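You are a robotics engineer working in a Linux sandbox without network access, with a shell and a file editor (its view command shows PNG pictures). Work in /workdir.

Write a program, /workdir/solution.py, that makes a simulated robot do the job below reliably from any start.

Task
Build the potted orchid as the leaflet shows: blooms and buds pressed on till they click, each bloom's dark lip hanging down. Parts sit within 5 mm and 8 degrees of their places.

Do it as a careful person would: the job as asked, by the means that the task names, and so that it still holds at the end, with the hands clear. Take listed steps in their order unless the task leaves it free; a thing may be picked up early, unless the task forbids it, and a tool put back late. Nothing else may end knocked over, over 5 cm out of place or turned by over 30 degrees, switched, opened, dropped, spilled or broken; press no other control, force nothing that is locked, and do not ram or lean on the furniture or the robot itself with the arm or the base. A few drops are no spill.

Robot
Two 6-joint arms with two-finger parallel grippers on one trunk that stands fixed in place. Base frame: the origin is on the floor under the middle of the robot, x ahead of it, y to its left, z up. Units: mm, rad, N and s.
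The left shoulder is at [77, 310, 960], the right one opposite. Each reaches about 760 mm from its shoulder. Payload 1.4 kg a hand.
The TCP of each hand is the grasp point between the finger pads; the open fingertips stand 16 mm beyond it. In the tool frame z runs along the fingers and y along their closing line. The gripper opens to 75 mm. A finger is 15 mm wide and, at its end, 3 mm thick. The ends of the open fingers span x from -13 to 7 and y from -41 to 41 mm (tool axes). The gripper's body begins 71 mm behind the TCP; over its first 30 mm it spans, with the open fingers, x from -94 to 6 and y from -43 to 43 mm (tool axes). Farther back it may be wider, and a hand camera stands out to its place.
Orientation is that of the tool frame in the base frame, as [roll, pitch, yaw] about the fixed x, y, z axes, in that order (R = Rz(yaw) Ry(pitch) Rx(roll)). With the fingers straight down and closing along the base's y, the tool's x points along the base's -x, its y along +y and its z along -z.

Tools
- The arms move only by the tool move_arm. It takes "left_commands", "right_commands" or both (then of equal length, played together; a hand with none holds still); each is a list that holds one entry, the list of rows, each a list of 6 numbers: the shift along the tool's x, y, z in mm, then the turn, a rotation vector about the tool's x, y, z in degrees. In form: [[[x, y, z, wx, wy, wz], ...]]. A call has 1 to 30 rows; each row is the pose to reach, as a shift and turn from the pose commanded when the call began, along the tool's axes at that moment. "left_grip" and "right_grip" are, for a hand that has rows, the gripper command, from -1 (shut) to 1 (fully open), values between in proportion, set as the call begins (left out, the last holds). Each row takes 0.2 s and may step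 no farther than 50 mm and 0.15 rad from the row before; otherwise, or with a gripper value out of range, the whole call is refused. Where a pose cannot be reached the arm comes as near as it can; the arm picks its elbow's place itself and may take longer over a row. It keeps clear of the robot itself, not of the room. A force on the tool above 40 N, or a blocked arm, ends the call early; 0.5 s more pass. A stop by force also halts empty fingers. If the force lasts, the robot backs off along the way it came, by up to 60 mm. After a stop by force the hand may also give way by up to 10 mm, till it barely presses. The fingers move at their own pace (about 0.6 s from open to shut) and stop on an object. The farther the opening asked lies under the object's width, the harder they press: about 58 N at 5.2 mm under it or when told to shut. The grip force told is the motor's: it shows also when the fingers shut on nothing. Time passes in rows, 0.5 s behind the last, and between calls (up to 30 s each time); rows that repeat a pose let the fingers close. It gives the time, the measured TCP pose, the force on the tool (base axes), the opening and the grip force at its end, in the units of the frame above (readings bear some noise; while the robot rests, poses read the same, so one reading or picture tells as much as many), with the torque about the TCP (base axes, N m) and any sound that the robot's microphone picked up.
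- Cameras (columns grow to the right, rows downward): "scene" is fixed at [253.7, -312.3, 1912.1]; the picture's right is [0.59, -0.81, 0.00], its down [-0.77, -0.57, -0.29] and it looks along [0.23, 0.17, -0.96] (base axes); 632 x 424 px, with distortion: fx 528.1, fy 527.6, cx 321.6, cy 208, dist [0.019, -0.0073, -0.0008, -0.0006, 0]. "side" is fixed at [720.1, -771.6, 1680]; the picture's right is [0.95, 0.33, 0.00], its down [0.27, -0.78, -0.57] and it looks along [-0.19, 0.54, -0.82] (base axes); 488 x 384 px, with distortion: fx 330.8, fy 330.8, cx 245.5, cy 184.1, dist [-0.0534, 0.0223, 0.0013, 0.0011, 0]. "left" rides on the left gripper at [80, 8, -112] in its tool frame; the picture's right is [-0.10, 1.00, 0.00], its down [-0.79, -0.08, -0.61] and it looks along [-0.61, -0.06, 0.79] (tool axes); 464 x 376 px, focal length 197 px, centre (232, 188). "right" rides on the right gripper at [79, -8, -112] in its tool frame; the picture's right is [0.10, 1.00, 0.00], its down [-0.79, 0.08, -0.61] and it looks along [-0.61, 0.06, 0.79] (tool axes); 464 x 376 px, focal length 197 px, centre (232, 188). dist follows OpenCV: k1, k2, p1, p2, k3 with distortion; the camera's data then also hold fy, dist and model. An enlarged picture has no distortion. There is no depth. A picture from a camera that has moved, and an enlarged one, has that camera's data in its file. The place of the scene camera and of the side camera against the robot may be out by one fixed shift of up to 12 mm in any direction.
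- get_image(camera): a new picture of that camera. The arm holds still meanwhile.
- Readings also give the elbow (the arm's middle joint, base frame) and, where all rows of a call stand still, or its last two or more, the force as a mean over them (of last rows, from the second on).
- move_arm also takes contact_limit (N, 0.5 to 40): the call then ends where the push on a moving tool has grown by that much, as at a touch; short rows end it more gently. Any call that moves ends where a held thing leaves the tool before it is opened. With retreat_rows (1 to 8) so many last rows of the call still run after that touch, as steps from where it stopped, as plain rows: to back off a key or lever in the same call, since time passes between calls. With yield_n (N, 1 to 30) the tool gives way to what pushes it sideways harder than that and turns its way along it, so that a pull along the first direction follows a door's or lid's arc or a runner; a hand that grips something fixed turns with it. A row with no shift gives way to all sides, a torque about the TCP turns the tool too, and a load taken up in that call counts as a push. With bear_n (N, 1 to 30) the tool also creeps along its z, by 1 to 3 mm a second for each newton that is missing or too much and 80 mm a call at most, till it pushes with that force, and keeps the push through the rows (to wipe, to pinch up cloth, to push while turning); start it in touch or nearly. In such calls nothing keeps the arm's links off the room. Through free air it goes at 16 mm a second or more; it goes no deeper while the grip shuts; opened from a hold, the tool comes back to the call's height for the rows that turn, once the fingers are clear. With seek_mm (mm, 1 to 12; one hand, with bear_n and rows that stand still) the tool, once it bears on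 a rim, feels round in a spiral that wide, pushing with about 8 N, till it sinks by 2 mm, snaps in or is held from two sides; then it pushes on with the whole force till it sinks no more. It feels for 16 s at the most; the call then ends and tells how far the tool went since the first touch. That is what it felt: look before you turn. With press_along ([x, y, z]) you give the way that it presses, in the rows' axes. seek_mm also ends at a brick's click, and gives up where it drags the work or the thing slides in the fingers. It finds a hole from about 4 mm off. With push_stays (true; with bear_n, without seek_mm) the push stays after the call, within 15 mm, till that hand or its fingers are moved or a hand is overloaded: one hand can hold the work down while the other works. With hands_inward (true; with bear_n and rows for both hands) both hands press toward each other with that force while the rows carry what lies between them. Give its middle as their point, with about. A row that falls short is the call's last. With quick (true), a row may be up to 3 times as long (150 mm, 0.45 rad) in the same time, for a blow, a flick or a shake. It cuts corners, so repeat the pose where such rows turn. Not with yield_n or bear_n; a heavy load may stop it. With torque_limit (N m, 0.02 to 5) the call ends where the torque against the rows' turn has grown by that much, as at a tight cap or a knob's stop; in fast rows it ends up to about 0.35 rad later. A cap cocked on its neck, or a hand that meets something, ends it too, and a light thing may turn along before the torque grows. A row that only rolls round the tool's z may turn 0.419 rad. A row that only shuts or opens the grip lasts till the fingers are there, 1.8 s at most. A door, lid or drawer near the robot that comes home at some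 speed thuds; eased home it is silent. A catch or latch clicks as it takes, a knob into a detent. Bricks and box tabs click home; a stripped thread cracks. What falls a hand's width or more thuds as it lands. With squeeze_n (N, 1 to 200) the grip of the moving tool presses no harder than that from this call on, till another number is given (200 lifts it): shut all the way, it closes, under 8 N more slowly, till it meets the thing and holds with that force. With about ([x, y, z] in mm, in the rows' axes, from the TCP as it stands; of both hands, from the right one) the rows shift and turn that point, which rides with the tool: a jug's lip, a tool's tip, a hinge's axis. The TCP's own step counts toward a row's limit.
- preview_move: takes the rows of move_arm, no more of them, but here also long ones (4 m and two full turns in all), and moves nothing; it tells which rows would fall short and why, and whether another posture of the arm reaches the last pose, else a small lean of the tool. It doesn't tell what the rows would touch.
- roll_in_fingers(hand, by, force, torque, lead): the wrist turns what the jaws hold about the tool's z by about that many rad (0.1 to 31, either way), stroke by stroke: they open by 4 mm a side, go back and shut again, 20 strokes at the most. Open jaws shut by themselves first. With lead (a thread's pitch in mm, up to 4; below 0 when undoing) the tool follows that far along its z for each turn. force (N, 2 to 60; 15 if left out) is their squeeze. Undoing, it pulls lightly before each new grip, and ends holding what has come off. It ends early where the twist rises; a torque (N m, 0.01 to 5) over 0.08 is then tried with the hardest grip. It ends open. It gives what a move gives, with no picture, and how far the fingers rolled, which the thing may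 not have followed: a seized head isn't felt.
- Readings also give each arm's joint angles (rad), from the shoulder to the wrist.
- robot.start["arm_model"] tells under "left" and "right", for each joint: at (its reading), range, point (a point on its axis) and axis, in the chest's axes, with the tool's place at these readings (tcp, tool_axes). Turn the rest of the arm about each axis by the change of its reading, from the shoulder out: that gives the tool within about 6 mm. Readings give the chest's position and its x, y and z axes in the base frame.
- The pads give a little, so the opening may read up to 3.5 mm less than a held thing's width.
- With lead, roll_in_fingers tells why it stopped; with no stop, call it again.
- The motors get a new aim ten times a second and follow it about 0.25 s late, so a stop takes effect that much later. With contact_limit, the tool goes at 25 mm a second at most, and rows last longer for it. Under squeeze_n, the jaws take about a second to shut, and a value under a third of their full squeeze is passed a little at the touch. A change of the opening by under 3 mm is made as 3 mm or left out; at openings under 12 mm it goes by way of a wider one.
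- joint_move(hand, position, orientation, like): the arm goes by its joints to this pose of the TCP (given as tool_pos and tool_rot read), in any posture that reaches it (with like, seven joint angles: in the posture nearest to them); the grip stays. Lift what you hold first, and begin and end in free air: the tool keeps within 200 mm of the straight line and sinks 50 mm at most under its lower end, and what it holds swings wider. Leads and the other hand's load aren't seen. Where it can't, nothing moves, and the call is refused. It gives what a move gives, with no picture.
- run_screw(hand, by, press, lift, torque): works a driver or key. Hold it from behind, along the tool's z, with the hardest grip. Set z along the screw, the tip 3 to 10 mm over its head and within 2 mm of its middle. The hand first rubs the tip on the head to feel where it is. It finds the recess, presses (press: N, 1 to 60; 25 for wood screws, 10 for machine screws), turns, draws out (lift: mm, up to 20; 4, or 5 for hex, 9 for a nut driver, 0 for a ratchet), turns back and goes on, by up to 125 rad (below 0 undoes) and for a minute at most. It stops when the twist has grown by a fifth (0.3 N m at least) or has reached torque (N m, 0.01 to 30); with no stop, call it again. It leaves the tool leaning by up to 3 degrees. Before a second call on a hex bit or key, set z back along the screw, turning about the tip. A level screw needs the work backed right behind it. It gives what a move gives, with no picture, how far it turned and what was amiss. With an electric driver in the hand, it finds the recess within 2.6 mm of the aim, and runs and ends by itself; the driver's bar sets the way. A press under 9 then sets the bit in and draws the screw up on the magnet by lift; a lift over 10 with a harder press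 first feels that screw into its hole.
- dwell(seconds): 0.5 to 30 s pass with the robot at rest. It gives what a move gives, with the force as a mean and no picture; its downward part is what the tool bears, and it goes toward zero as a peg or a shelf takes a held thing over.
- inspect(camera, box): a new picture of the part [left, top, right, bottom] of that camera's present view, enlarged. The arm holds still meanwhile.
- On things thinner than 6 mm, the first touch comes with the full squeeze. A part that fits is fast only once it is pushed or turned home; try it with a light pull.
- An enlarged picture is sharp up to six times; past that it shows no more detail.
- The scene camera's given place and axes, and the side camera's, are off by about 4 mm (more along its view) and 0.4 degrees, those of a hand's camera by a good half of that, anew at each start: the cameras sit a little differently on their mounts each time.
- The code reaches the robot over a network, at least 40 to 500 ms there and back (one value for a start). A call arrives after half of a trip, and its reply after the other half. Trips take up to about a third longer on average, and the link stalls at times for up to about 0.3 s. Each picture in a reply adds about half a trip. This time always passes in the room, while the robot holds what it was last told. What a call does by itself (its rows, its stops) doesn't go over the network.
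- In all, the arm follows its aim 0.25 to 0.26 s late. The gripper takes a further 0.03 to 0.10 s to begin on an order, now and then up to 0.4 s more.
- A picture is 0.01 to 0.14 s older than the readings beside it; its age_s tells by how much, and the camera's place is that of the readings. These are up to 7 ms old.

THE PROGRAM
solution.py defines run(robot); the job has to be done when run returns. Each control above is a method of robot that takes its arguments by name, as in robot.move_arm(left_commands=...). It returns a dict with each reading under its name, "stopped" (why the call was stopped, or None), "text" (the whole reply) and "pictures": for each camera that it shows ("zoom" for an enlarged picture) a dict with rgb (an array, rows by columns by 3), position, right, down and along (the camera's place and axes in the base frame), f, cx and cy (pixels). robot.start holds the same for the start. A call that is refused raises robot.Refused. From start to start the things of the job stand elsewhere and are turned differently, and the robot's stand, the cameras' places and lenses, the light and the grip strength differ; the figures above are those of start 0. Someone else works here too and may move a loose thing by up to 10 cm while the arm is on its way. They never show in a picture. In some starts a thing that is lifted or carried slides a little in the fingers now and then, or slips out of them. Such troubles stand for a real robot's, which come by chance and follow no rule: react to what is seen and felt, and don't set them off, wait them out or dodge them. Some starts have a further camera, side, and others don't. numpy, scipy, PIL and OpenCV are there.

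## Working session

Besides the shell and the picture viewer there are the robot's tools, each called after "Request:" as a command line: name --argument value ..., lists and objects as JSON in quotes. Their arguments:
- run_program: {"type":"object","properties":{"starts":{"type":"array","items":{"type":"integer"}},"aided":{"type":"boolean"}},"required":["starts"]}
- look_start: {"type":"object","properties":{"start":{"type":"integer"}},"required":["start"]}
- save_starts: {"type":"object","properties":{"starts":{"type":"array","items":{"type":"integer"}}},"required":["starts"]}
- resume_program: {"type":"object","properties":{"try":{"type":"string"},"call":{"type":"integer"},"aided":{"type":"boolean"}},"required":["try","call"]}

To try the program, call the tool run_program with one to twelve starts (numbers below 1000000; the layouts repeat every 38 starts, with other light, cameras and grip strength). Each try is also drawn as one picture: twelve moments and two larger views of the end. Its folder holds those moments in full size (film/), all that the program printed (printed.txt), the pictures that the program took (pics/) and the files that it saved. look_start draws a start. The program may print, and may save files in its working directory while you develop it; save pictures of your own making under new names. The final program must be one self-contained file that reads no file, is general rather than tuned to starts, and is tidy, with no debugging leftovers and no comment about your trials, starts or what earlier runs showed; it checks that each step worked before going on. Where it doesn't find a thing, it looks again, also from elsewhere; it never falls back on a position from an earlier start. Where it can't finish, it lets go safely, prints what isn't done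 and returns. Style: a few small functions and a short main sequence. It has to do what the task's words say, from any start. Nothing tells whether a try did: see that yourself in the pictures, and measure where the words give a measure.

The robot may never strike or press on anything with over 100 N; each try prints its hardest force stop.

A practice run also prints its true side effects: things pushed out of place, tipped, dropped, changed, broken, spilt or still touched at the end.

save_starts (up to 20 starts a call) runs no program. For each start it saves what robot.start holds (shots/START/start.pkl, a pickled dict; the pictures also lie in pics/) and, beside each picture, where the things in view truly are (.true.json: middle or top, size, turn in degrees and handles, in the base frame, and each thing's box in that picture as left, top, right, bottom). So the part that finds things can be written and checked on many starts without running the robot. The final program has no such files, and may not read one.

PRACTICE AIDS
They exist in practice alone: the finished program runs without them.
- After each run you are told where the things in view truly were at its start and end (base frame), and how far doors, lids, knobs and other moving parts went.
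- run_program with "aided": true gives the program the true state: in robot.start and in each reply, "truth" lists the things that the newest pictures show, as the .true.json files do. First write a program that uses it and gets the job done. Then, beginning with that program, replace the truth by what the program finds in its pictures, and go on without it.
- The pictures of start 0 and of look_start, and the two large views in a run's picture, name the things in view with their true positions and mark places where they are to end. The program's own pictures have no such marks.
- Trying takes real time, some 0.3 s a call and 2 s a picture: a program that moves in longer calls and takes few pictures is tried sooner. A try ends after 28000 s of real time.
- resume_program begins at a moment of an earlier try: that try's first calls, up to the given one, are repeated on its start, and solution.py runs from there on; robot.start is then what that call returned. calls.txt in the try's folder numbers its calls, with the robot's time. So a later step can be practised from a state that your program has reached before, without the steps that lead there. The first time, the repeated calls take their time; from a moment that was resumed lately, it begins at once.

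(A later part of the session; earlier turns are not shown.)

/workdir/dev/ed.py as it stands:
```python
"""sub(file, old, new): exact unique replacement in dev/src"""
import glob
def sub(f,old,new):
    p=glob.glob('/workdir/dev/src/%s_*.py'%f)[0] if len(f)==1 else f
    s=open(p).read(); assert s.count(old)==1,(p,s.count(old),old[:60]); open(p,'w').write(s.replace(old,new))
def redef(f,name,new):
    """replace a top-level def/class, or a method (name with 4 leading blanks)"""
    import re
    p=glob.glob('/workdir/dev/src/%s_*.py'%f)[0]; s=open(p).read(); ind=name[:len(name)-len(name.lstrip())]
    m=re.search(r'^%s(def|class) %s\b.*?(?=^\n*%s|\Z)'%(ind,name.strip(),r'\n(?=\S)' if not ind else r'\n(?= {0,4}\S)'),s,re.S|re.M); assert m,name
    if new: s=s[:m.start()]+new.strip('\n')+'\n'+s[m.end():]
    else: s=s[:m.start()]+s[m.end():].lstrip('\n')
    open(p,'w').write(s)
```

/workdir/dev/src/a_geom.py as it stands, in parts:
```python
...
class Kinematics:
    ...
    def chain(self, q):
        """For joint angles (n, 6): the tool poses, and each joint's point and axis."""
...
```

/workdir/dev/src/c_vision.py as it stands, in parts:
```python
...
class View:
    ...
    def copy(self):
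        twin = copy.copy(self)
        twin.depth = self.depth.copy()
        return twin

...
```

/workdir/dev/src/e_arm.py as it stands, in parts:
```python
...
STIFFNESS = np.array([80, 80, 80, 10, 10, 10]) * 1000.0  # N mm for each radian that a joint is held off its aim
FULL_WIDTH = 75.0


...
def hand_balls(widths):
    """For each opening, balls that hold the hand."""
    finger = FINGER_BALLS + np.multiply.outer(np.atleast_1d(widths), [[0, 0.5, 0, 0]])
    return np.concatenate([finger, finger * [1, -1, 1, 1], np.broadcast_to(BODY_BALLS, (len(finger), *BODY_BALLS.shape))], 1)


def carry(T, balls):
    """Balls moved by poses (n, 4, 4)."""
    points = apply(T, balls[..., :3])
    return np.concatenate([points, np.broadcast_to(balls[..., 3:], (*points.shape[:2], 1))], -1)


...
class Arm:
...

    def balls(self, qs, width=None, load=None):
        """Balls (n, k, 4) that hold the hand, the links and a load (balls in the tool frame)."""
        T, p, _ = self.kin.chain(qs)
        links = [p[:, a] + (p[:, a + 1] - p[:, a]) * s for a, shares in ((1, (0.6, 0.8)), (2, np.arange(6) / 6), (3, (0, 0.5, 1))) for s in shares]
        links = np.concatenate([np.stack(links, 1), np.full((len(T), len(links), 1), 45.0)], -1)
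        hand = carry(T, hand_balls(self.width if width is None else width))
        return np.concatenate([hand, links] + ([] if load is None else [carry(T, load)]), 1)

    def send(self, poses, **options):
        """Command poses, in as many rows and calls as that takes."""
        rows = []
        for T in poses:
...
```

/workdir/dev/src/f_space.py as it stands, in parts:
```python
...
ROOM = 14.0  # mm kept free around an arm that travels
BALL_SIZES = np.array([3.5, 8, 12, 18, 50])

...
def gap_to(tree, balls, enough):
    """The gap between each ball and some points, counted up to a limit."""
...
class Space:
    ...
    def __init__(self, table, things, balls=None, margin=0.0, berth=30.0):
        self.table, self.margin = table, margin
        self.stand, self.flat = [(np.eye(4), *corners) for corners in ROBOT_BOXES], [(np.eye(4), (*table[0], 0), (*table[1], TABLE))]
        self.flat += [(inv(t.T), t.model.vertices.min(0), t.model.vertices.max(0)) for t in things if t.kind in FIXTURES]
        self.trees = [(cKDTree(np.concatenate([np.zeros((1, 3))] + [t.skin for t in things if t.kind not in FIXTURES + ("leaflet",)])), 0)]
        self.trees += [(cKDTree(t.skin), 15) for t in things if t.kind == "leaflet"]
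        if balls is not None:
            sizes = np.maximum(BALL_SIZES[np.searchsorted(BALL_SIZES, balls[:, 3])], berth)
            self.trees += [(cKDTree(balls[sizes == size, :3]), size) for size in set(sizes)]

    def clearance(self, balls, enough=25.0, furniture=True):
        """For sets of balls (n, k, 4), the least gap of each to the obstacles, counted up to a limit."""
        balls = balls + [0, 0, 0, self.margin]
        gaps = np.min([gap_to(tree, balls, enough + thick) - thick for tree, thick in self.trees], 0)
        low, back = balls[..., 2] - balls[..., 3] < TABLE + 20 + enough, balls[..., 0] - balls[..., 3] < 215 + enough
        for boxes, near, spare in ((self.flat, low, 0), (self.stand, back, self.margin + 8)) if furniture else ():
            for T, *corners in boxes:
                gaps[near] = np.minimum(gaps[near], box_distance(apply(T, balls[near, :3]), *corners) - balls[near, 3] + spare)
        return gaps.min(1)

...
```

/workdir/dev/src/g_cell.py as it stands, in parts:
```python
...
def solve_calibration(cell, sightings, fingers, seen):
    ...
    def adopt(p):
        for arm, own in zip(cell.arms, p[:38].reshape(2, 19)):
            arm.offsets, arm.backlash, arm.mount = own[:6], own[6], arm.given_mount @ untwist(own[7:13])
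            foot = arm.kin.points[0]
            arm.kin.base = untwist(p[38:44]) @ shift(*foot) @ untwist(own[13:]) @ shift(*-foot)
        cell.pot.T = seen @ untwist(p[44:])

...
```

```bash
cd /workdir && cat dev/src/j_hand.py dev/src/k_main.py
```

```text
# ---------------------------------------------------------------- taking things and laying them down

GRIP_FORCES = {"bloom": 20, "bud": 25, "long leaf": 35, "short leaf": 35, "tall spike": 45, "short spike": 45}


def come_in(arm, P):
    """Bring the fingers from their back-off to the tool pose P."""
    arm.approach(P @ shift(z=-20), -12 * P[:3, 2], 1.3, 10 * Z, 3)
    arm.enter(P, P[:3, 2])


def grasp(cell, arm, thing, k):
    """Shut the fingers on a thing with one of its grasps."""
    grasps = grasps_of(thing.kind)
    P = thing.T @ grasps.T[k]
    arm.grip(grasps.opening[k])
    cell.go(arm, arm.joints(P @ shift(z=-BACK_OFF)))
    come_in(arm, P)
    arm.grip(0, GRIP_FORCES[thing.kind])
    if not -7 < arm.width - grasps.width[k] < 4:
        arm.grip(grasps.opening[k])
        arm.back_off(BACK_OFF)
        raise Trouble(f"the fingers missed a {thing.kind}")
    arm.take(thing)
    thing.local = shift(y=-apply(thing.local, apply(grasps.T[k], 9 * Z))[1]) @ thing.local


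def check_hold(cell, arm):
    """See how the thing lies in the hand, or that it is gone."""
    thing = arm.held
    if not look(cell, [arm], [thing], apply(arm.T, 12 * Z), min(thing.model.radius + 18, 70)):
        arm.let_go(arm.width + 15)
        cell.forget(thing)
        raise Trouble(f"a {thing.kind} isn't in the hand")


def pick_up(cell, thing, goal, relayed=False):
    """Lift a thing with a grasp that suits a goal. Return the arm, or None if a close look shows that there is no such grasp."""
    cost, arm, k = best_grasp(cell, thing, goal, relayed=relayed)
    if cost < np.inf:
        examine(cell, arm, thing, thing.T @ grasps_of(thing.kind).T[k])
        cost, arm, k = best_grasp(cell, thing, goal, [arm], relayed)
    if cost == np.inf:
        return None
    grasp(cell, arm, thing, k)
    arm.straight(shift(*LIFT) @ arm.aim, 5.0)
    check_hold(cell, arm)
    return arm


def hand_over(cell, giver, goal):
    """Pass the held thing to the other hand, which takes it so that it can go to a goal. Return that arm."""
    thing, taker, grasps = giver.held, cell.other(giver), grasps_of(giver.held.kind)
    T, k = find_meeting(cell, giver, goal)
    cell.go(giver, giver.joints(T))
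    check_hold(cell, giver)
    cell.go(taker, taker.joints(thing.T @ grasps.T[k] @ shift(z=-BACK_OFF)))
    if not look(cell, [taker, giver], [thing], apply(thing.T @ grasps.T[k], 9 * Z), min(thing.model.radius + 18, 70)):
        raise Trouble(f"the {taker.side} camera doesn't see the {thing.kind} in the other hand")
    grasp(cell, taker, thing, k)
    giver.let_go(giver.width + 15, taker)
    giver.back_off(BACK_OFF)
    check_hold(cell, taker)
    return taker


def release(cell, arm, base=None):
    """Open as far as there is room, and draw back."""
    openings = np.maximum(arm.width + np.array([20, 16, 11]), 14)
    room = cell.space().clearance(carry(np.tile(arm.T, (3, 1, 1)), hand_balls(openings)), 2, False)
    arm.let_go(openings[room.argmax()], base)
    arm.back_off(BACK_OFF)


def lay_down(cell, arm, T):
    """Lay the held thing down at a pose, or as near above it as the hand can go."""
    cell.go(arm, arm.joints(shift(*LIFT) @ T @ inv(arm.held.local)))
    check_hold(cell, arm)
    P = T @ inv(arm.held.local)
    balls = carry(P[None], hand_balls(arm.width + 12))[0]
    sunk = (ground(cell.things, balls[:, :3]) + balls[:, 3] - balls[:, 2]).max()
    arm.enter(shift(z=max(sunk, 0) + 0.5) @ P, -Z)
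    release(cell, arm)


def move_aside(cell, thing, stopover):
    if stopover is None:
        raise Trouble(f"no hand gets hold of a {thing.kind}")
    arm = pick_up(cell, thing, stopover)
    if arm:
        lay_down(cell, arm, stopover.poses[0])


def fetch(cell, kind, goal):
    """Take a loose thing of a kind so that it can go to a goal, and return the arm."""
    for detours in range(5):
        thing, way = choose_way(cell, [t for t in cell.all(kind) if t.loose] or sweep(cell, kind), goal, DETOUR * (1 + 2 * detours))
        if way not in (DIRECT, RELAYED):
            move_aside(cell, thing, way)
        elif arm := pick_up(cell, thing, goal, way is RELAYED):
            return hand_over(cell, arm, goal) if way is RELAYED else arm
    raise Trouble(f"no grasp takes a {kind} to its place")


# ---------------------------------------------------------------- moving the pot

POT_GRIPS = [(shift(z=SOIL - 5) @ turn(Z, yaw) @ turn(Y, 180 - tilt) @ shift(-1, 0, -15), 53.5 if yaw % 180 else 65.5)
             for yaw in range(0, 360, 90) for tilt in range(-5, 46, 10)]  # fingertips in two opposite slots, and their opening


def clear_away(cell, place, track):
    """Move aside what lies in the pot's track, or without a track, what would be out of reach beside the plant."""
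    plant = finished_plant(place)
    for thing in [t for t in cell.things if t.loose]:
        last = max(i for i, seat in enumerate(SEATS) if seat.kind == thing.kind)
        future = plant[:last + 1]
        for _ in range(3):
            later = Station(thing.T, LIFT, cell.space(without=[thing], more=future))
            if len(track):
                if not in_track(thing, track):
                    break
            elif easiest(cell.arms, thing.kind, later) < np.inf:
                break
            move_aside(cell, thing, find_stopover(cell, thing, seat_station(cell, SEATS[last], future), track, future)[1])


def choose_pot_grip(cell, path):
    """The arm, grip and opening that take the pot farthest along a path, and that part of the path."""
    space, options = cell.space(without=[cell.pot]), []
    for arm in cell.arms:
        for grip, opening in POT_GRIPS:
            poses = np.r_[[shift(z=30) @ cell.pot.T, cell.pot.T], path] @ grip
            margin = np.where(space.room(arm, poses, opening) > 8, arm.kin.inverse(poses)[1], 0)
            n = np.r_[margin > 0.08, False].argmin()
            options.append((n + margin[:n].min(initial=1), arm, grip, opening, path[:max(n - 2, 0)]))
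    _, arm, grip, opening, stretch = max(options, key=lambda option: option[0])
    if not len(stretch):
        raise Trouble("no hand can move the pot")
    return arm, grip, opening, stretch


def sight_soil(cell, arms):
    if not look(cell, arms, [cell.pot], apply(cell.pot.T, SOIL * Z), 70):
        raise Trouble("the pot isn't where it was")


def drag_pot(cell, path):
    """Hook the fingertips into two slots, and slide the pot along a path as far as that grip allows."""
    pot = cell.pot
    arm, grip, opening, path = choose_pot_grip(cell, path)
    cell.park(cell.other(arm))
    arm.grip(opening)
    cell.go(arm, arm.joints(shift(z=28) @ pot.T @ grip))
    for height in 14, 9:
        sight_soil(cell, [arm])
        arm.approach(shift(z=height) @ pot.T @ grip, 10 * Z, 0.8, 15 * Z, 3)
    try:
        arm.enter(pot.T @ grip, -Z)
        arm.grip(0, 40)
        if abs(arm.width - opening + 3.5) > 2.5:
            raise Trouble("the fingertips missed the pot's slots")
        held = inv(arm.T) @ pot.T
        arm.follow(arm.joints(shift(z=2) @ path @ inv(held)))
        for _ in range(5):
            pot.T = settle("pot", frame(Z, (arm.T @ held)[:3, 0], (arm.T @ held)[:3, 3]), [])
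            sight_soil(cell, [arm])
            held, behind = inv(arm.T) @ pot.T, twist(inv(pot.T) @ path[-1]) * [1, 1, 0, 0, 0, 1]
            if np.hypot(*behind[:2]) < 3 and abs(behind[5]) < 0.025:
                break
            arm.straight(pot.T @ untwist(0.9 * behind) @ inv(pot.T) @ arm.aim, 3.0)
    finally:
        arm.straight(arm.T)
        arm.grip(opening)
        arm.straight(shift(z=35) @ arm.aim, 5.0)
    sight_soil(cell, [arm])


def place_pot(cell):
    """Bring the pot to where both hands can work on the whole plant."""
    place = choose_pot_place(cell)
    clear_away(cell, place, pot_track(cell.pot.T, place))
    for _ in range(5):
        if np.less(gap(cell.pot.T, place), (7, 3)).all():
            return
        drag_pot(cell, pot_path(cell.pot.T, place))
    raise Trouble("the pot doesn't get to its place")


# ---------------------------------------------------------------- putting parts in

def mouth(seat, base):
    """The frame at which a part first meets its seat; z is the way out."""
    return base.T @ shift(*seat.T[:3, 3] + seat.depth * Z)


def watch_seat(cell, arm, seat, elsewhere=False):
    M = mouth(seat, cell.one(seat.base))
    heights, slant = ([4, 22], 0.6) if seat.base == "pot" else ([-6, 7], 0.15)
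    return watch(cell, arm, apply(M, box([-4, 4], [-4, 4], heights)), M[:3, 2], slant, elsewhere)


def sight_seat(cell, arms, seat, thing):
    """Locate a part and what takes it; tell whether both are seen."""
    base = cell.one(seat.base)
    point = (mouth(seat, base)[:3, 3] + (thing.T[:3, 3] if seat.base == "pot" else thing.middle)) / 2
    return look(cell, arms, [base, thing], point + (12 * Z if seat.base == "pot" else 0), 75 if seat.base == "pot" else 48)


def sight_held(cell, arms, seat):
    """Locate the held part and what takes it; the other camera moves if it has to."""
    for second_try in False, True:
        if (not second_try or watch_seat(cell, arms[-1], seat, True)) and sight_seat(cell, arms, seat, arms[0].held):
            return
    raise Trouble(f"the {seat.kind} isn't seen at its seat")


def choose_variant(cell, arm, seat):
    """The way round in which the held part goes into its seat most easily, or None if it lies badly in the hand."""
    base, space = cell.one(seat.base), cell.space()
    poses = [base.T @ shift(z=height) @ seat.variants @ inv(arm.held.local) for height in (seat.slack, seat.depth + HOVER)]
    room = np.minimum(*[space.room(arm, T, arm.width + 11, enough=8) for T in poses])
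    merit = room - 2 * np.minimum(strain(arm, poses[0]), 2) - travel(arm.kin.inverse(poses[1])[0], arm.q) / 400
    return seat.variants[merit.argmax()] if room[merit.argmax()] > -3 else None


def nearest_variant(seat, thing, base):
    return min(seat.variants, key=lambda variant: gap(base.T @ variant, thing.T)[1])


def trial_pose(base, variant, misses):
    """A part's seated pose; after misses, one that is a little aside, each time another way."""
    return base.T @ shift(*turn(Z, 137 * misses)[:3, 0] * min(0.4 * misses, 1.6)) @ variant


def work_in(cell, arms, seat, variant):
    """Work the held part into its seat by short pushes, looking after each. Where it catches, try again a little aside."""
    arm, thing, base, firm = arms[0], arms[0].held, cell.one(seat.base), seat.base == "pot"
    last, stuck, pushes, misses, hover = np.inf, 0, 0, 0, 5 if firm else 2
    for _ in range(30):
        across, along, degrees = seat.offset(thing, base)
        stuck, last, inside_by = stuck + 1 if along > last - 0.7 else 0, along, seat.depth - along
        way, goal, to_tool = base.T[:3, 2], trial_pose(base, variant, misses), inv(thing.local)
        astray = np.linalg.norm(np.cross(goal[:3, 3] - thing.T[:3, 3], way))
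        if along < seat.slack and across < (5 if firm else 3) and degrees < 4.5 + stuck or inside_by > 15 and stuck > 2:
            return
        if firm and inside_by > 5.5 and across < 5:
            goal[:3, 3] = apply(thing.T, variant[2, :3] * inside_by / 2) - way * (inside_by / 2 + min(along + 3, 14))
            arm.wiggle(goal @ to_tool, -way, 1.2, min(3.0 * stuck + 2, 12))
        elif pushes < (5 if firm and inside_by > 1.5 else 3) and inside_by > -4 - hover and astray < (3 if pushes else 1.5 + 0.5 * firm) and degrees < 4 + pushes:
            step = 4.5 + (0 if firm else 1.5 * pushes) - min(inside_by, 0)
            force = min(4.0 * pushes, 12) if firm and inside_by > -0.7 else 0
            arm.wiggle(shift(*way * max(along - step, -1 - 2 * stuck)) @ goal @ to_tool, -way, 1.2 + 0.3 * pushes, force)
            pushes += 1
        else:
            misses, pushes, last = misses + (pushes > 0), 0, np.inf
            arm.approach(shift(*way * (seat.depth + hover)) @ trial_pose(base, variant, misses) @ to_tool, 10 * way, 0.7 + 0.6 * firm, thing.local[:3, 3], 3)
        sight_held(cell, arms, seat)
    raise Trouble(f"the {seat.kind} doesn't go in")


def ease_off(cell, arms, seat, rest):
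    """Let a spike that was pushed back come forward to its rest pose, and slacken the grip; else it flings the part off."""
    arm, spike = arms[0], cell.one(seat.base)
    for _ in range(5):
        bent = (inv(spike.T @ seat.T) @ rest @ seat.T)[2, 3]
        if bent < 1.5 or seat.offset(arm.held, spike)[1] > 3.1:
            break
        arm.straight(shift(*spike.T[:3, 2] * np.clip(bent / 2, 1.5, 3)) @ arm.aim, 0.6)
        sight_held(cell, arms, seat)
    arm.slacken()


def put_in(cell, arm, seat, engaged=False):
    """Take the held part to its seat, unless it is engaged there already; work it in while the other camera watches, and let go."""
    thing, base, helper = arm.held, cell.one(seat.base), cell.other(arm)
    arms, variant = [arm, helper], nearest_variant(seat, thing, base) if engaged else choose_variant(cell, arm, seat)
    if variant is None:
        raise Trouble(f"the {seat.kind} lies badly in the hand")
    if not engaged:
        cell.go(arm, arm.joints(base.T @ shift(z=seat.depth + HOVER) @ variant @ inv(thing.local)))
    try:
        if not watch_seat(cell, helper, seat):
            raise Trouble(f"the {helper.side} camera can't watch the {seat.kind} go in")
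        sight_held(cell, arms, seat)
        rest = base.T
        work_in(cell, arms, seat, variant)
        if seat.base != "pot":
            with contextlib.suppress(Trouble):
                pinch(cell, seat, thing)
            if not thing.clicked:
                ease_off(cell, arms, seat, rest)
    except Trouble:
        arm.straight(shift(*base.T[:3, 2] * max(seat.depth + HOVER - seat.offset(thing, base)[1], 0)) @ arm.aim)
        raise
    arm.relax()
    release(cell, arm, base)
    thing.local[:2, 3] = seat.T[:2, 3]
    if thing.clicked:
        thing.local = variant.copy()
    cell.seated[seat] = thing
    return arms


def check_seat(cell, arms, seat):
    """How far a part is out of its seat (along, degrees), seen from where some cameras are or else from elsewhere; None if it isn't there."""
    thing = cell.seated[seat]
    nearest = min(cell.arms, key=lambda arm: np.linalg.norm(arm.eye[:3, 3] - thing.middle))
    for arm, elsewhere in (None, False), (nearest, False), (cell.other(nearest), False), (nearest, True):
        if (watch_seat(cell, arm, seat, elsewhere) if arm else arms) and sight_seat(cell, [arm] if arm else arms, seat, thing):
            across, along, degrees = seat.offset(thing, thing.parent)
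            if across < 5 and along < seat.depth:
                return along, degrees
        thing.local = nearest_variant(seat, thing, thing.parent)
    return None


def regrip(cell, seat):
    """Take hold of a part that sits askew or short, and work it in again."""
    thing = cell.seated[seat]
    cost, arm, k = best_grasp(cell, thing, None)
    if cost == np.inf:
        raise Trouble(f"no hand gets at the {seat.kind} in its seat")
    grasp(cell, arm, thing, k)
    del cell.seated[seat]
    return put_in(cell, arm, seat, engaged=True)


def pinch(cell, seat, thing, effort=0):
    """Squeeze a bloom or bud onto its peg, harder and harder till it clicks; the other hand may still hold it. Return the arm."""
    spike, opening, free = cell.one(seat.base), pinch_opening(seat.kind), [arm for arm in cell.arms if not arm.held]
    space = cell.space() if thing.parent is spike else cell.space(balls=thing.parent.balls(thing.parent.q)[0], berth=0)
    poses, cost = clear_pinches(cell.table, seat.kind, spike.T @ seat.T, [t for t in cell.plant if t is not thing])
    cost, arm, k = cheapest(free, lambda arm: rank_pinches(arm, seat.kind, poses, cost + effort * cell.rng.random(len(cost)), space))
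    if cost == np.inf:
        raise Trouble(f"no hand gets to pinch the {seat.kind}")
    on_spike = inv(spike.T) @ poses[k]
    arm.grip(opening)
    cell.go(arm, arm.joints(poses[k] @ shift(z=-BACK_OFF)))
    sight_seat(cell, [arm], seat, thing)
    start, arm.heard = arm.aim, ""
    try:
        come_in(arm, spike.T @ on_spike)
        for force in 34, 45, 58:
            if not thing.clicked:
                arm.grip(0, force)
                thing.clicked = "snap" in arm.heard
    finally:
        arm.grip(opening)
        arm.straight(start, 7.0)
    return [arm]


# ---------------------------------------------------------------- the job

def prepare(cell):
    for arm in cell.arms:
        arm.follow(paced([arm.q, PARKS[0]]))
    search(cell)


def make_room(cell):
    clear_away(cell, cell.pot.T, np.zeros((0, 3)))


def askew(seat, along, degrees):
    return degrees > 7.5 or along > 3.5 and seat.base == "pot"


def build_step(cell, seat):
    """Put a part into its seat, and see to it till it is home and straight."""
    arms = []
    if seat not in cell.seated:
        goal = seat_station(cell, seat, cell.plant)
        arm = fetch(cell, seat.kind, goal)
        arms = put_in(cell, hand_over(cell, arm, goal) if choose_variant(cell, arm, seat) is None else arm, seat)
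    for effort in range(5):
        thing, offset = cell.seated[seat], check_seat(cell, arms, seat)
        if offset is None and not thing.clicked:
            cell.forget(thing)
            raise Trouble(f"the {seat.kind} isn't in its seat")
        if offset and askew(seat, *offset):
            arms = regrip(cell, seat)
        elif seat.base != "pot" and not thing.clicked and (effort < 2 or offset[0] > 1.2):
            arms = pinch(cell, seat, thing, effort)
        else:
            cell.done.add(seat)
            return
    raise Trouble(f"the {seat.kind} doesn't sit right")


def build(cell):
    """Do the steps that are still open, in the leaflet's order. Of the long leaves, the one toward the table's middle comes first."""
    for seat in (SEATS[1::-1] if cell.pot.T[1, 3] > 0 else SEATS[:2]) + SEATS[2:]:
        if seat not in cell.done and any(part.kind == seat.base for part in cell.plant):
            attempt(cell, build_step, seat)


def review(cell):
    """Look at every part once more; one that has shifted since it was put in counts as not done."""
    for seat in [seat for seat in SEATS if seat in cell.done]:
        offset = check_seat(cell, [], seat)
        if offset and askew(seat, *offset):
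            cell.done.remove(seat)


def free_hands(cell):
    for arm in cell.arms:
        if arm.held:
            with contextlib.suppress(Trouble):
                check_hold(cell, arm)
                lay_down(cell, arm, find_spare_place(cell, arm))


def withdraw(cell):
    free_hands(cell)
    for arm in cell.arms:
        cell.park(arm)


def attempt(cell, step, *details, tries=4):
    """Do a step; if it goes wrong, see where things are now and start it afresh, another way. Tell whether it was done."""
    for arm in cell.arms:
        arm.setbacks = []
    for i in range(tries):
        try:
            if i or any(arm.held for arm in cell.arms):
                free_hands(cell)
                search(cell)
            step(cell, *details)
            return True
        except (Trouble, cell.robot.Refused) as trouble:
            print(f"{step.__name__}: {trouble}")
            for arm in cell.arms:
                arm.setbacks.append(arm.q)
    return False


def run(robot):
    cell = Cell(robot)
    if attempt(cell, prepare) and attempt(cell, calibrate):
        attempt(cell, place_pot)
        attempt(cell, make_room, tries=2)
        build(cell)
        attempt(cell, review, tries=2)
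        build(cell)
    attempt(cell, withdraw)
    undone = [f"{seat.kind} on the {seat.base}" for seat in SEATS if seat not in cell.done]
    print("Not done: " + ", ".join(undone) if undone else "The orchid is built.")
```

```bash
cd /workdir && cat dev/src/i_look.py; cat /tmp/t10.py; ls /tmp/probe.pkl
```

```text
# ---------------------------------------------------------------- looking closely

SURE, SEEN = 0.7, 0.42  # shares of a thing's outline that a picture has to bear out
STAND_OFF = 70.0
PIVOTS = (Y, -15), (Y, 15), (Y, -32), (Y, 32), (X, -20), (X, 20)  # ways in which a thing may have turned between the pads


def coarse(view, factor):
    small = copy.copy(view)
    size = (view.shape[1] // factor, view.shape[0] // factor)
    whole = np.s_[:size[1] * factor, :size[0] * factor]
    small.rgb = cv2.resize(view.rgb[whole], size, interpolation=cv2.INTER_AREA)
    small.depth = cv2.resize(view.depth[whole], size, interpolation=cv2.INTER_NEAREST)
    small.f, small.centre, small.shape = view.f / factor, (view.centre + 0.5) / factor - 0.5, size[::-1]
    small.maps, small.blur = {}, 0.5
    return small


def refine(estimates):
    """Fit from coarse to fine."""
    sharp = [e.views for e in estimates]
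    for e in estimates:
        e.views = [coarse(view, int(np.clip(round(view.scale(apply(e.T, e.model.middle)) / 1.6), 1, 6))) for view in e.views]
    fit(estimates, (10, 7, 4))
    moved = [view.camera for view in estimates[0].views]
    for e, views in zip(estimates, sharp):
        e.views = views
    return fit(estimates, (8, 5, 4, 3), moved)


def other_guesses(cell, view, thing):
    """Poses worth trying for a thing that isn't quite where it was expected."""
    T = slide(view, thing.model, thing.T, 25)
    rolled = [T @ turn(Z, roll) for roll in range(30, 360, 30) if thing.kind == "bloom"]
    if isinstance(thing.parent, Arm):
        pads = thing.parent.T @ shift(z=9)
        return [T] + rolled + [slide(view, thing.model, pads @ turn(*pivot) @ inv(pads) @ thing.T, 18) for pivot in PIVOTS]
    if thing.kind in STEMS and thing.parent:
        outward = np.sign(STEMS[thing.kind][-1, 0])
        return [T] + [thing.T @ turn(Y, outward * yaw) @ turn(X, -tilt) for yaw, tilt in ((3.5, 0), (-3.5, 0), (1, 2), (-1, -2), (4, 3))]
    if not thing.loose:
        return [T] + rolled
    slid = apply(T, thing.model.middle)
    resting = guesses(view, [thing.kind], thing.middle, 30)[:4] if thing.kind not in STEMS else []
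    return ([shift(*view.at_height(view.project(slid), thing.middle[2]) - slid) @ T]
            + [along_sight(view, kind, U, cell.things) for _, kind, U in resting])


def locate(cell, things, views):
    """Set the poses of things, bases first, from some views; tell whether they show them. The pot may be hidden by what sits in it."""
    found = refine(cell.estimates(things, views))
    if min(e.share for e in found) < SURE:
        starts = []
        for thing, first in zip(things, found):
            poses = other_guesses(cell, cell.masked(views[0], thing), thing) if first.share < SURE else []
            others = [refine(cell.estimates([thing], views, [T]))[0] for T in poses]
            starts.append(max([first] + others, key=lambda e: e.share + 0.08 * (e is first)))
        if starts != found:
            found = refine(cell.estimates(things, views, [e.T for e in starts]))
    for thing, e in zip(things, found):
        if e.share > SEEN:
            thing.T = e.T
    return all(e.share > SEEN or thing.kind == "pot" and len(things) > 1 for thing, e in zip(things, found))


def look(cell, arms, things, point, radius):
    """Locate things near a point as the first arm has to reach them; a second camera tells how they lie to each other."""
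    views = [cell.photo(arm, point, radius) for arm in arms]
    for view, doubt in zip(views, (0.2, 2)):
        view.doubt = view.doubt * doubt
    return locate(cell, things, views)


def examine(cell, arm, thing, P):
    """Locate a loose thing from aside and then from short of the tool pose P."""
    space, last = cell.space(), P @ shift(-8, 0, -STAND_OFF)
    focus = apply(P, 9 * Z) if thing.kind in STEMS else thing.middle
    qs, sights = cell.viewpoints(arm, focus, (15, 0, 110), space)
    if not len(qs):
        raise Trouble(f"the {arm.side} camera can't get near a {thing.kind}")
    if space.room(arm, last[None], arm.width)[0] > 10:
        end, sight = arm.joints(last), unit(focus - (last @ arm.mount)[:3, 3])
    else:
        k = (travel(qs, arm.joints(P)) + 1000 * (sights[:, 2] > -0.6)).argmin()
        end, sight = qs[k], sights[k]
    cost = 0.3 * travel(qs, arm.q) + travel(qs, end) + 3000 * np.maximum(sights @ sight - 0.83, 0) + 2000 * np.maximum(sights[:, 2] + 0.6, 0)
    views = []
    for q in qs[cost.argmin()], end:
        cell.go(arm, q)
        views.insert(0, cell.photo(arm, focus, min(thing.model.radius + 18, 85)))
    if not locate(cell, [thing], views):
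        cell.forget(thing)
        raise Trouble(f"a {thing.kind} isn't where it was")


def visible(eyes, points, balls):
    """The share of the points that each eye sees past the balls."""
    rays = eyes[:, None] - points
    offsets = balls[:, :3] - points[:, None]
    along = np.einsum("epk,pbk->epb", unit(rays), offsets)
    blocked = (along > 6) & (along < np.linalg.norm(rays, axis=2)[..., None]) & (np.sum(offsets ** 2, 2) - along ** 2 < (balls[:, 3] + 1) ** 2)
    return 1 - blocked.any(2).mean(1)


def watch(cell, arm, points, axis, slant, elsewhere=False):
    """Bring a camera to where it sees some points past the other hand, at about that cosine to an axis. Tell if it got there."""
    worker, focus = cell.other(arm), points.mean(0)
    near = [t for t in cell.plant if np.linalg.norm(t.middle - focus) < t.model.radius + 80]
    balls = np.concatenate([worker.balls(worker.q)[0]] + [thing_balls(t.model, t.T, 2.5) for t in near])
    greens = np.concatenate([thing_balls(t.model, t.T, 3) for t in cell.plant if t.kind != "bloom"])
    space, options = cell.around(arm), []
    for ahead in (90, 170, 280):
        qs, sights = cell.viewpoints(arm, focus, (15, 0, ahead), space, 20)
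        steep, alike, same = (np.abs(sights @ unit(v)) for v in (axis, focus - worker.eye[:3, 3], focus - arm.eye[:3, 3]))
        askew = 1 - (unit(sights - np.outer(sights @ axis, axis)) @ worker.T[:3, 1]) ** 2
        moved = 2 * same ** 8 if elsewhere else travel(qs, arm.q) / 1500
        options += zip(ahead / 250 + 3 * (steep - slant) ** 2 + alike ** 4 + askew ** 2 * bool(worker.held) + moved, qs)
    options = sorted(options, key=lambda option: option[0])[:240]
    if not options:
        return False
    cost, qs = (np.array(v) for v in zip(*options))
    eyes = (arm.kin.chain(qs)[0] @ arm.mount)[:, :3, 3]
    for weight, places, obstacles in (4, eyes, balls), (1.5, 3 * focus - 2 * eyes, greens):
        cost -= weight * np.concatenate([visible(part, points, obstacles) for part in np.array_split(places, len(eyes) // 20 + 1)])
    for q in qs[np.argsort(cost)[:12:5]]:
        with contextlib.suppress(Trouble):
            cell.go(arm, q, yields=False)
            return True
    return False


def search(cell):
    """Fold the arms back and find anew what lies on the table. What isn't seen is taken to lie where it was."""
    unseen = None
    for which in range(len(PARKS)):
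        for arm in cell.arms:
            cell.park(arm, which)
        if unseen is None:
            unseen = [t for t in cell.things if t.loose or t.kind == "pot" and not cell.seated]
            cell.things = [t for t in cell.things if t not in unseen]
        cell.survey()
        if all(len(cell.all(kind)) == n for kind, n in COUNTS.items() if not unseen or kind not in FIXTURES):
            break
    for thing in unseen:
        alike = cell.all(thing.kind)
        if len(alike) < COUNTS[thing.kind] and all(np.linalg.norm(t.middle - thing.middle) > 30 for t in alike):
            cell.things.append(thing)


def sweep(cell, kind):
    """Look over the table with the hands' cameras, from the pot outward, until loose things of a kind turn up."""
    spots = box(cell.table[0, 0] + np.array([80, 250, 420]), np.linspace(cell.table[0, 1] + 90, cell.table[1, 1] - 90, 7), [TABLE])
    for spot in spots[np.argsort(np.linalg.norm(spots - cell.pot.middle, axis=1))]:
        arm = cell.arms[int(spot[1] < 0)]
        qs, sights = cell.viewpoints(arm, spot, (70, 0, 230), cell.space(), 30)
        if len(qs):
            cell.go(arm, qs[(sights[:, 2] + travel(qs, arm.q) / 5000).argmin()])
            find_things(cell.photo(arm, spot, 130), cell.things, cell.table)
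        found = [t for t in cell.all(kind) if t.loose]
        if found:
            return found
    raise Trouble(f"no {kind} is left on the table")
exec(open('/workdir/dev/common.py').read())
_,start=pickle.load(open('/workdir/runs/039_start5/probe.pkl','rb')); data,free=pickle.load(open('/tmp/probe.pkl','rb'))
class F: pass
r=F(); r.start=start; cell=Cell(r); arms={a.side:a for a in cell.arms}; g=[]
for side,qA,q0,q1,sh in data:
    A=arms[side];B=cell.other(A); g.append(Space(np.zeros((2,2)),[],A.balls(qA,45)[0],berth=0).clearance(B.balls(q0,45),60,False)[0])
print(np.percentile(g,[0,5,25,50,75,90,95,98,100]))
cell=restore('/workdir/runs/038_start5/c_build_step02.pkl'); seat=SEATS[2]; goal=seat_station(cell,seat,cell.plant); G=grasps_of(seat.kind)
for t in cell.all(seat.kind):
    print(t.middle,best_grasp(cell,t,goal)[::2],best_grasp(cell,t,goal,relayed=True)[::2],find_stopover(cell,t,goal)[0])
for arm in cell.arms:
    c=rank_grasps(arm,seat.kind,goal=goal,wanted=100); print(arm.side,np.isfinite(c).sum())
    for k in np.argsort(c)[:10]:
        P=goal.poses[0]@G.T[k]; PP=np.array([P@shift(z=9)@turn(Y,a)@shift(z=-9) for a in (-12,-7,0,7,12)])
        print(k,c[k].round(2),G.T[k][:3,3].round(),G.T[k][:3,2].round(2),G.T[k][:3,0].round(1),goal.space.room(arm,PP,24,enough=9).round(1),arm.kin.inverse(PP)[1].round(2))
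/tmp/probe.pkl
```

```bash
cd /workdir && cat > /tmp/e1.py <<'EOF'
import sys; sys.path.insert(0,'/workdir/dev')
from ed import *
sub('e','FULL_WIDTH = 75.0\n','FULL_WIDTH, LINK = 75.0, 44.0  # the fingers\' widest opening, and the radius of the links\n')
redef('e','    balls','''
    def balls(self, qs, width=None, load=None):
        """Balls (n, k, 4) that hold the hand, the links and a load (balls in the tool frame)."""
        T, p, axes = self.kin.chain(qs)
        elbow = 0.82 * p[:, 2] + 0.18 * p[:, 3] + 0.2 * np.cross(p[:, 3] - p[:, 2], axes[:, 2])
        spans = ((p[:, 1], p[:, 2], (0.6, 0.8, 1)), (elbow, elbow + 28 * axes[:, 2], (-1, 1)), (elbow, p[:, 3], (0.2, 0.4, 0.6, 0.8, 1)),
                 (p[:, 3], p[:, 4], (0.5, 1)), (p[:, 4], p[:, 4] + 18 * axes[:, 4], (1,)))
        links = np.stack([np.c_[a + (b - a) * share, np.full(len(T), LINK)] for a, b, shares in spans for share in shares], 1)
        hand = carry(T, hand_balls(self.width if width is None else width))
        return np.concatenate([hand, links] + ([] if load is None else [carry(T, load)]), 1)
''')
sub('f','BALL_SIZES = np.array([3.5, 8, 12, 18, 50])','LINK_ROOM = 20.0  # mm more that the robot keeps between a link and the other arm\nBALL_SIZES = np.array([3.5, 8, 12, 18, 38, LINK])')
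sub('f','''        if balls is not None:
            sizes = np.maximum(BALL_SIZES[np.searchsorted(BALL_SIZES, balls[:, 3])], berth)
            self.trees += [(cKDTree(balls[sizes == size, :3]), size) for size in set(sizes)]
''','''        sizes = () if balls is None else np.maximum(BALL_SIZES[np.searchsorted(BALL_SIZES, balls[:, 3])], berth)
        self.arm = [(cKDTree(balls[sizes == size, :3]), size) for size in set(sizes)]
''')
sub('f','''        gaps = np.min([gap_to(tree, balls, enough + thick) - thick for tree, thick in self.trees], 0)
''','''        gaps = np.min([gap_to(tree, balls, enough + thick) - thick for tree, thick in self.trees], 0)
        for tree, thick in self.arm:
            wide = balls.copy()
            wide[..., 3] += LINK_ROOM * ((balls[..., 3] == LINK + self.margin) | (thick == LINK))
            gaps = np.minimum(gaps, gap_to(tree, wide, enough + thick) - thick)
''')
sub('g','''            foot = arm.kin.points[0]
''','''            arm.kin.range = arm.nominal.range + np.c_[own[:6].clip(0, None), own[:6].clip(None, 0)]
            foot = arm.kin.points[0]
''')
EOF
python /tmp/e1.py && sed -n 60,148p dev/src/a_geom.py && cat dev/common.py && OMP_NUM_THREADS=1 python /tmp/t10.py
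```

```text
def untwist(v):
    return pose(Rotation.from_rotvec(v[3:]).as_matrix(), v[:3])


def adjoint(T):
    """The matrix that turns a small twist in the frame T into the same motion in the frame that T is given in."""
    A = np.kron(np.eye(2), T[:3, :3])
    A[:3, 3:] = np.cross(np.eye(3), T[:3, 3]) @ T[:3, :3]
    return A


def gap(A, B):
    """Distance (mm) and angle (degrees) between two poses."""
    d = twist(inv(A) @ B)
    return np.linalg.norm(d[:3]), np.degrees(np.linalg.norm(d[3:]))


def angle(a, b):
    return np.degrees(np.arccos(np.clip(unit(a) @ unit(b), -1, 1)))


def wrap(a):
    return (a + np.pi) % (2 * np.pi) - np.pi


class Kinematics:
    """One arm: a turntable, three parallel joints and a wrist whose last two axes meet."""

    JOINTS = [0, 1, 3, 4, 5, 6]

    def __init__(self, start, side):
        model, chest = start["arm_model"][side], np.array(start["chest position"])
        self.at = np.array(model["at"])[self.JOINTS]
        self.range = np.array(model["range"])[self.JOINTS]
        self.points = np.array(model["point"])[self.JOINTS] + chest
        self.axes = unit(np.array(model["axis"])[self.JOINTS])
        tool_axes = Rotation.from_matrix(np.array(model["tool_axes"]).T).as_matrix()
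        self.tool = pose(tool_axes, np.array(model["tcp"]) + chest)
        p, a = self.points, self.axes
        wrist = p[4] + a[4] * ((p[5] - p[4]) @ a[4])
        self.wrist_in_tool = apply(inv(self.tool), wrist)
        ahead = np.cross(a[1], Z)
        plane = [complex((v - p[0]) @ ahead, v[2]) for v in (p[1], p[2], p[3], wrist)]
        self.shoulder, self.links = plane[0], np.diff(plane)
        self.base, self.offset = np.eye(4), np.zeros(6)
        self.offset = self.at - self._angles(self.tool[None])[0][0]

    def chain(self, q):
        """For joint angles (n, 6): the tool poses, and each joint's point and axis."""
        q = np.atleast_2d(q)
        T = np.tile(self.base, (len(q), 1, 1))
        points, axes = [], []
        for i in range(6):
            points.append(T[:, :3, :3] @ self.points[i] + T[:, :3, 3])
            axes.append(T[:, :3, :3] @ self.axes[i])
            step = np.tile(np.eye(4), (len(q), 1, 1))
            step[:, :3, :3] = Rotation.from_rotvec(np.outer(q[:, i] - self.at[i], self.axes[i])).as_matrix()
            step[:, :3, 3] = self.points[i] - step[:, :3, :3] @ self.points[i]
            T = T @ step
        return T @ self.tool, np.stack(points, 1), np.stack(axes, 1)

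    def forward(self, q):
        return self.chain(q)[0][0]

    def _angles(self, T):
        w = T[:, :3, :3] @ self.wrist_in_tool + T[:, :3, 3]
        flat = (w[:, 0] - self.points[0, 0]) + 1j * (w[:, 1] - self.points[0, 1])
        heading = np.angle(flat)
        ahead = np.c_[np.cos(heading), np.sin(heading), 0 * heading]
        left = np.cross(Z, ahead)
        z = T[:, :3, 2]
        pitch = np.arctan2(z[:, 2], np.sum(z * ahead, 1))
        lean = np.arcsin(np.clip(np.sum(z * left, 1), -1, 1))
        up = Z * np.cos(pitch)[:, None] - ahead * np.sin(pitch)[:, None]
        roll = np.arctan2(np.sum(T[:, :3, 1] * up, 1), -np.sum(T[:, :3, 0] * up, 1))
        l1, l2, l3 = np.abs(self.links)
        d = np.abs(flat) + 1j * w[:, 2] - l3 * np.exp(1j * pitch) - self.shoulder
        cosine = (np.abs(d) ** 2 - l1 ** 2 - l2 ** 2) / (2 * l1 * l2)
        bend = np.arccos(np.clip(cosine, -1, 1))
        upper = np.angle(d) + np.arctan2(l2 * np.sin(bend), l1 + l2 * np.cos(bend))
        a, hand = self.axes, self.tool[:3, 2]
        q = np.c_[heading * np.sign(a[0, 2]), -upper, bend, wrap(upper - bend - pitch),
                  lean * np.sign(np.cross(a[4], hand) @ a[3]), roll * np.sign(a[5] @ hand)]
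        return q + self.offset, np.where(np.abs(cosine) < 1, bend - 0.15, -0.15 - (np.abs(cosine) - 1))

    def inverse(self, T):
        """For tool poses (n, 4, 4): joint angles, and the margin (rad) to the nearest joint stop or to full stretch."""
        q, stretch = self._angles(inv(self.base) @ np.asarray(T).reshape(-1, 4, 4))
        return q, np.minimum(np.minimum(q - self.range[:, 0], self.range[:, 1] - q).min(1), stretch / 3)
import glob,pickle,json,sys,time
for f in sorted(glob.glob('/workdir/dev/src/*.py')): exec(compile(open(f).read(),f,'exec'))
exec(open('/workdir/dev/debug.py').read()); print=say
from PIL import Image
np.set_printoptions(precision=2,suppress=True,linewidth=200)
def loadpic(path):
    p=json.load(open(path[:-4]+'.json')); p['rgb']=np.array(Image.open(path).convert('RGB')); return p
def draw(view,model,T,img=None,col=(255,255,0),up=1):
    if img is None: img=np.clip(view.rgb*170,0,255).astype(np.uint8).copy(); img=cv2.resize(img,None,fx=up,fy=up,interpolation=cv2.INTER_CUBIC)
    a,n,c=outline(view,model,T,3)
    if len(a):
      for p in view.project(apply(T,a)):
        x,y=np.round((p+.5)*up-.5).astype(int)
        if 0<=x<img.shape[1] and 0<=y<img.shape[0]: img[y,x]=col
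    return img
def sheet(imgs,out,cols=4,scale=1):
    if scale!=1: imgs=[cv2.resize(i,None,fx=scale,fy=scale,interpolation=cv2.INTER_AREA) for i in imgs]
    h=max(i.shape[0] for i in imgs);w=max(i.shape[1] for i in imgs); rows=(len(imgs)+cols-1)//cols
    M=np.zeros((h*rows,w*cols,3),np.uint8)
    for k,i in enumerate(imgs): M[(k//cols)*h:(k//cols)*h+i.shape[0],(k%cols)*w:(k%cols)*w+i.shape[1]]=i
    Image.fromarray(M).save(out)
def label(img,t):
    cv2.putText(img,str(t),(3,14),cv2.FONT_HERSHEY_SIMPLEX,0.5,(255,255,0),1); return img
def greywhite(rgb):
    x=rgb.reshape(-1,3).astype(float); s=x.sum(1); k=(s>np.percentile(s,50))&((x.max(1)-x.min(1))<0.25*x.max(1))
    return np.median(x[k],0) if k.sum()>50 else np.full(3,130.)
def bundle(make,params,obs,sig,rounds=(6,4,3,3),spreads=None,verbose=True):
    """obs: list of dict(views=[...],T=pose,spread=info,prior=pose). Refines shape params and the poses."""
    params=np.array(params,float); p0=params.copy(); n=len(params)
    for reach in rounds:
        cache={}
        def shape(arg):
            if arg not in cache:
                mk=make if arg is None else lambda p:make(p,arg)
                m=mk(params); cache[arg]=m,np.stack([(mk(params+np.eye(n)[k]*1e-3).vertices-m.vertices)/1e-3 for k in range(n)],-1)
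            return cache[arg]
        H=np.diag(np.asarray(sig,float)**-2.0*np.ones(n)); g=H@(p0-params); R=[]
        for o in obs:
            m,dV=shape(o.get('arg'))
            o['T'],o['share'],_=fit(m,o['T'],o['views'],o['spread'],(reach,reach),o.get('prior'))
            T=o['T']; A=np.zeros((6+n,6+n)); A[:6,:6]=o['spread']; bb=np.zeros(6+n)
            if o.get('prior') is not None: bb[:6]=o['spread']@twist(inv(T)@o['prior'])
            for view in o['views']:
                a,b,t,normal,colour=outline(view,m,T,3.0)
                if len(a)<8: continue
                local=m.vertices[a]+(m.vertices[b]-m.vertices[a])*t[:,None]
                miss,clear=find_edges(view,view.project(apply(T,local)),normal,colour,reach)
                M=inv(view.camera)@T; c=apply(M,local)
                slope=(np.c_[normal,-np.sum(normal*c[:,:2],1)/c[:,2]]*(view.f/c[:,2:]))@M[:3,:3]
                d=dV[a]+(dV[b]-dV[a])*t[:,None,None]
                Jm=np.c_[slope,np.cross(local,slope),np.einsum('nc,nck->nk',slope,d)]
                w=(clear>0.3)/(1+(miss/max(reach/2.5,1))**2)**2*0.25
                A+=Jm.T@(Jm*w[:,None]); bb+=Jm.T@(miss*w); R.append(np.abs(miss[clear>0.3]))
            S=A[6:,:6]@np.linalg.inv(A[:6,:6]); H+=A[6:,6:]-S@A[:6,6:]; g+=bb[6:]-S@bb[:6]
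        params+=np.linalg.solve(H,g)
        if verbose: print('reach',reach,'median miss px',np.median(np.concatenate(R)).round(3),'share',np.mean([o['share'] for o in obs]).round(3))
    return params,np.sqrt(np.diag(np.linalg.inv(H)))
[-51.41 -35.91 -27.36 -21.52 -14.01  -5.63  -1.66   1.38   9.63]
[307.95 -90.1  768.05] (np.float64(inf), np.int64(0)) (np.float64(2.704528463269112), np.int64(1538)) 1.6
[308.    45.17 768.08] (np.float64(inf), np.int64(0)) (np.float64(2.634552343997922), np.int64(1302)) 1.6
left 33
140 0.3 [-10.  -0.  35.] [ 0.95  0.   -0.31] [-0.3  0.  -1. ] [-5.   3.7  3.4  3.1  2.9] [0.43 0.42 0.41 0.38 0.35]
141 0.3 [-10.  -0.  36.] [ 0.91  0.   -0.41] [-0.4  0.  -0.9] [3.9 3.6 3.4 3.1 3. ] [0.42 0.41 0.38 0.34 0.31]
142 0.3 [-9. -0. 37.] [ 0.87  0.   -0.5 ] [-0.5  0.  -0.9] [3.7 3.5 3.3 3.1 3.1] [0.4  0.38 0.35 0.3  0.26]
20 0.3 [-10.  -0.  38.] [ 0.95  0.   -0.31] [-0.3  0.  -1. ] [-2.   6.7  6.4  6.1  5.9] [0.43 0.43 0.41 0.37 0.35]
567 0.35 [-8. -0. 34.] [ 0.95  0.   -0.31] [-0.3  0.  -1. ] [-6.4  2.4  2.1  1.8  1.5] [0.43 0.42 0.4  0.37 0.35]
570 0.55 [-10.  -0.  38.] [ 0.81  0.   -0.59] [-0.6  0.  -0.8] [3.6 3.5 3.5 3.3 3.2] [0.38 0.36 0.31 0.26 0.21]
566 0.55 [-12.  -0.  35.] [ 0.95  0.   -0.31] [-0.3  0.  -1. ] [-5.   3.7  3.4  3.2  3.2] [0.43 0.43 0.41 0.38 0.35]
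569 0.55 [-11.  -0.  37.] [ 0.87  0.   -0.5 ] [-0.5  0.  -0.9] [3.7 3.5 3.4 3.3 3.2] [0.41 0.39 0.35 0.31 0.27]
428 0.55 [-12.  -0.  38.] [ 0.95  0.   -0.31] [-0.3  0.  -1. ] [-2.   6.7  6.4  6.1  6.1] [0.43 0.43 0.41 0.38 0.35]
431 0.55 [-10.  -0.  41.] [ 0.81  0.   -0.59] [-0.6  0.  -0.8] [6.6 6.5 6.4 6.3 6.2] [0.38 0.36 0.31 0.26 0.21]
right 33
140 0.3 [-10.  -0.  35.] [ 0.95  0.   -0.31] [-0.3  0.  -1. ] [-4.9  3.9  3.6  3.3  3. ] [0.06 0.27 0.55 0.63 0.61]
141 0.3 [-10.  -0.  36.] [ 0.91  0.   -0.41] [-0.4  0.  -0.9] [4.  3.8 3.5 3.2 3.1] [0.31 0.52 0.63 0.6  0.58]
142 0.3 [-9. -0. 37.] [ 0.87  0.   -0.5 ] [-0.5  0.  -0.9] [3.9 3.7 3.4 3.2 3.2] [0.56 0.64 0.61 0.57 0.54]
20 0.3 [-10.  -0.  38.] [ 0.95  0.   -0.31] [-0.3  0.  -1. ] [-1.9  6.9  6.5  6.2  6. ] [0.07 0.28 0.57 0.63 0.61]
567 0.33 [-8. -0. 34.] [ 0.95  0.   -0.31] [-0.3  0.  -1. ] [-6.3  2.5  2.2  1.9  1.6] [0.06 0.27 0.55 0.63 0.6 ]
570 0.55 [-10.  -0.  38.] [ 0.81  0.   -0.59] [-0.6  0.  -0.8] [3.7 3.6 3.6 3.4 3.3] [0.63 0.61 0.58 0.54 0.51]
566 0.55 [-12.  -0.  35.] [ 0.95  0.   -0.31] [-0.3  0.  -1. ] [-4.8  3.9  3.5  3.3  3.3] [0.06 0.26 0.55 0.63 0.61]
569 0.55 [-11.  -0.  37.] [ 0.87  0.   -0.5 ] [-0.5  0.  -0.9] [3.8 3.6 3.5 3.4 3.3] [0.55 0.64 0.61 0.57 0.55]
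428 0.55 [-12.  -0.  38.] [ 0.95  0.   -0.31] [-0.3  0.  -1. ] [-1.8  6.9  6.5  6.3  6.2] [0.07 0.27 0.56 0.63 0.61]
431 0.55 [-10.  -0.  41.] [ 0.81  0.   -0.59] [-0.6  0.  -0.8] [6.7 6.6 6.5 6.4 6.3] [0.63 0.61 0.58 0.54 0.51]
```

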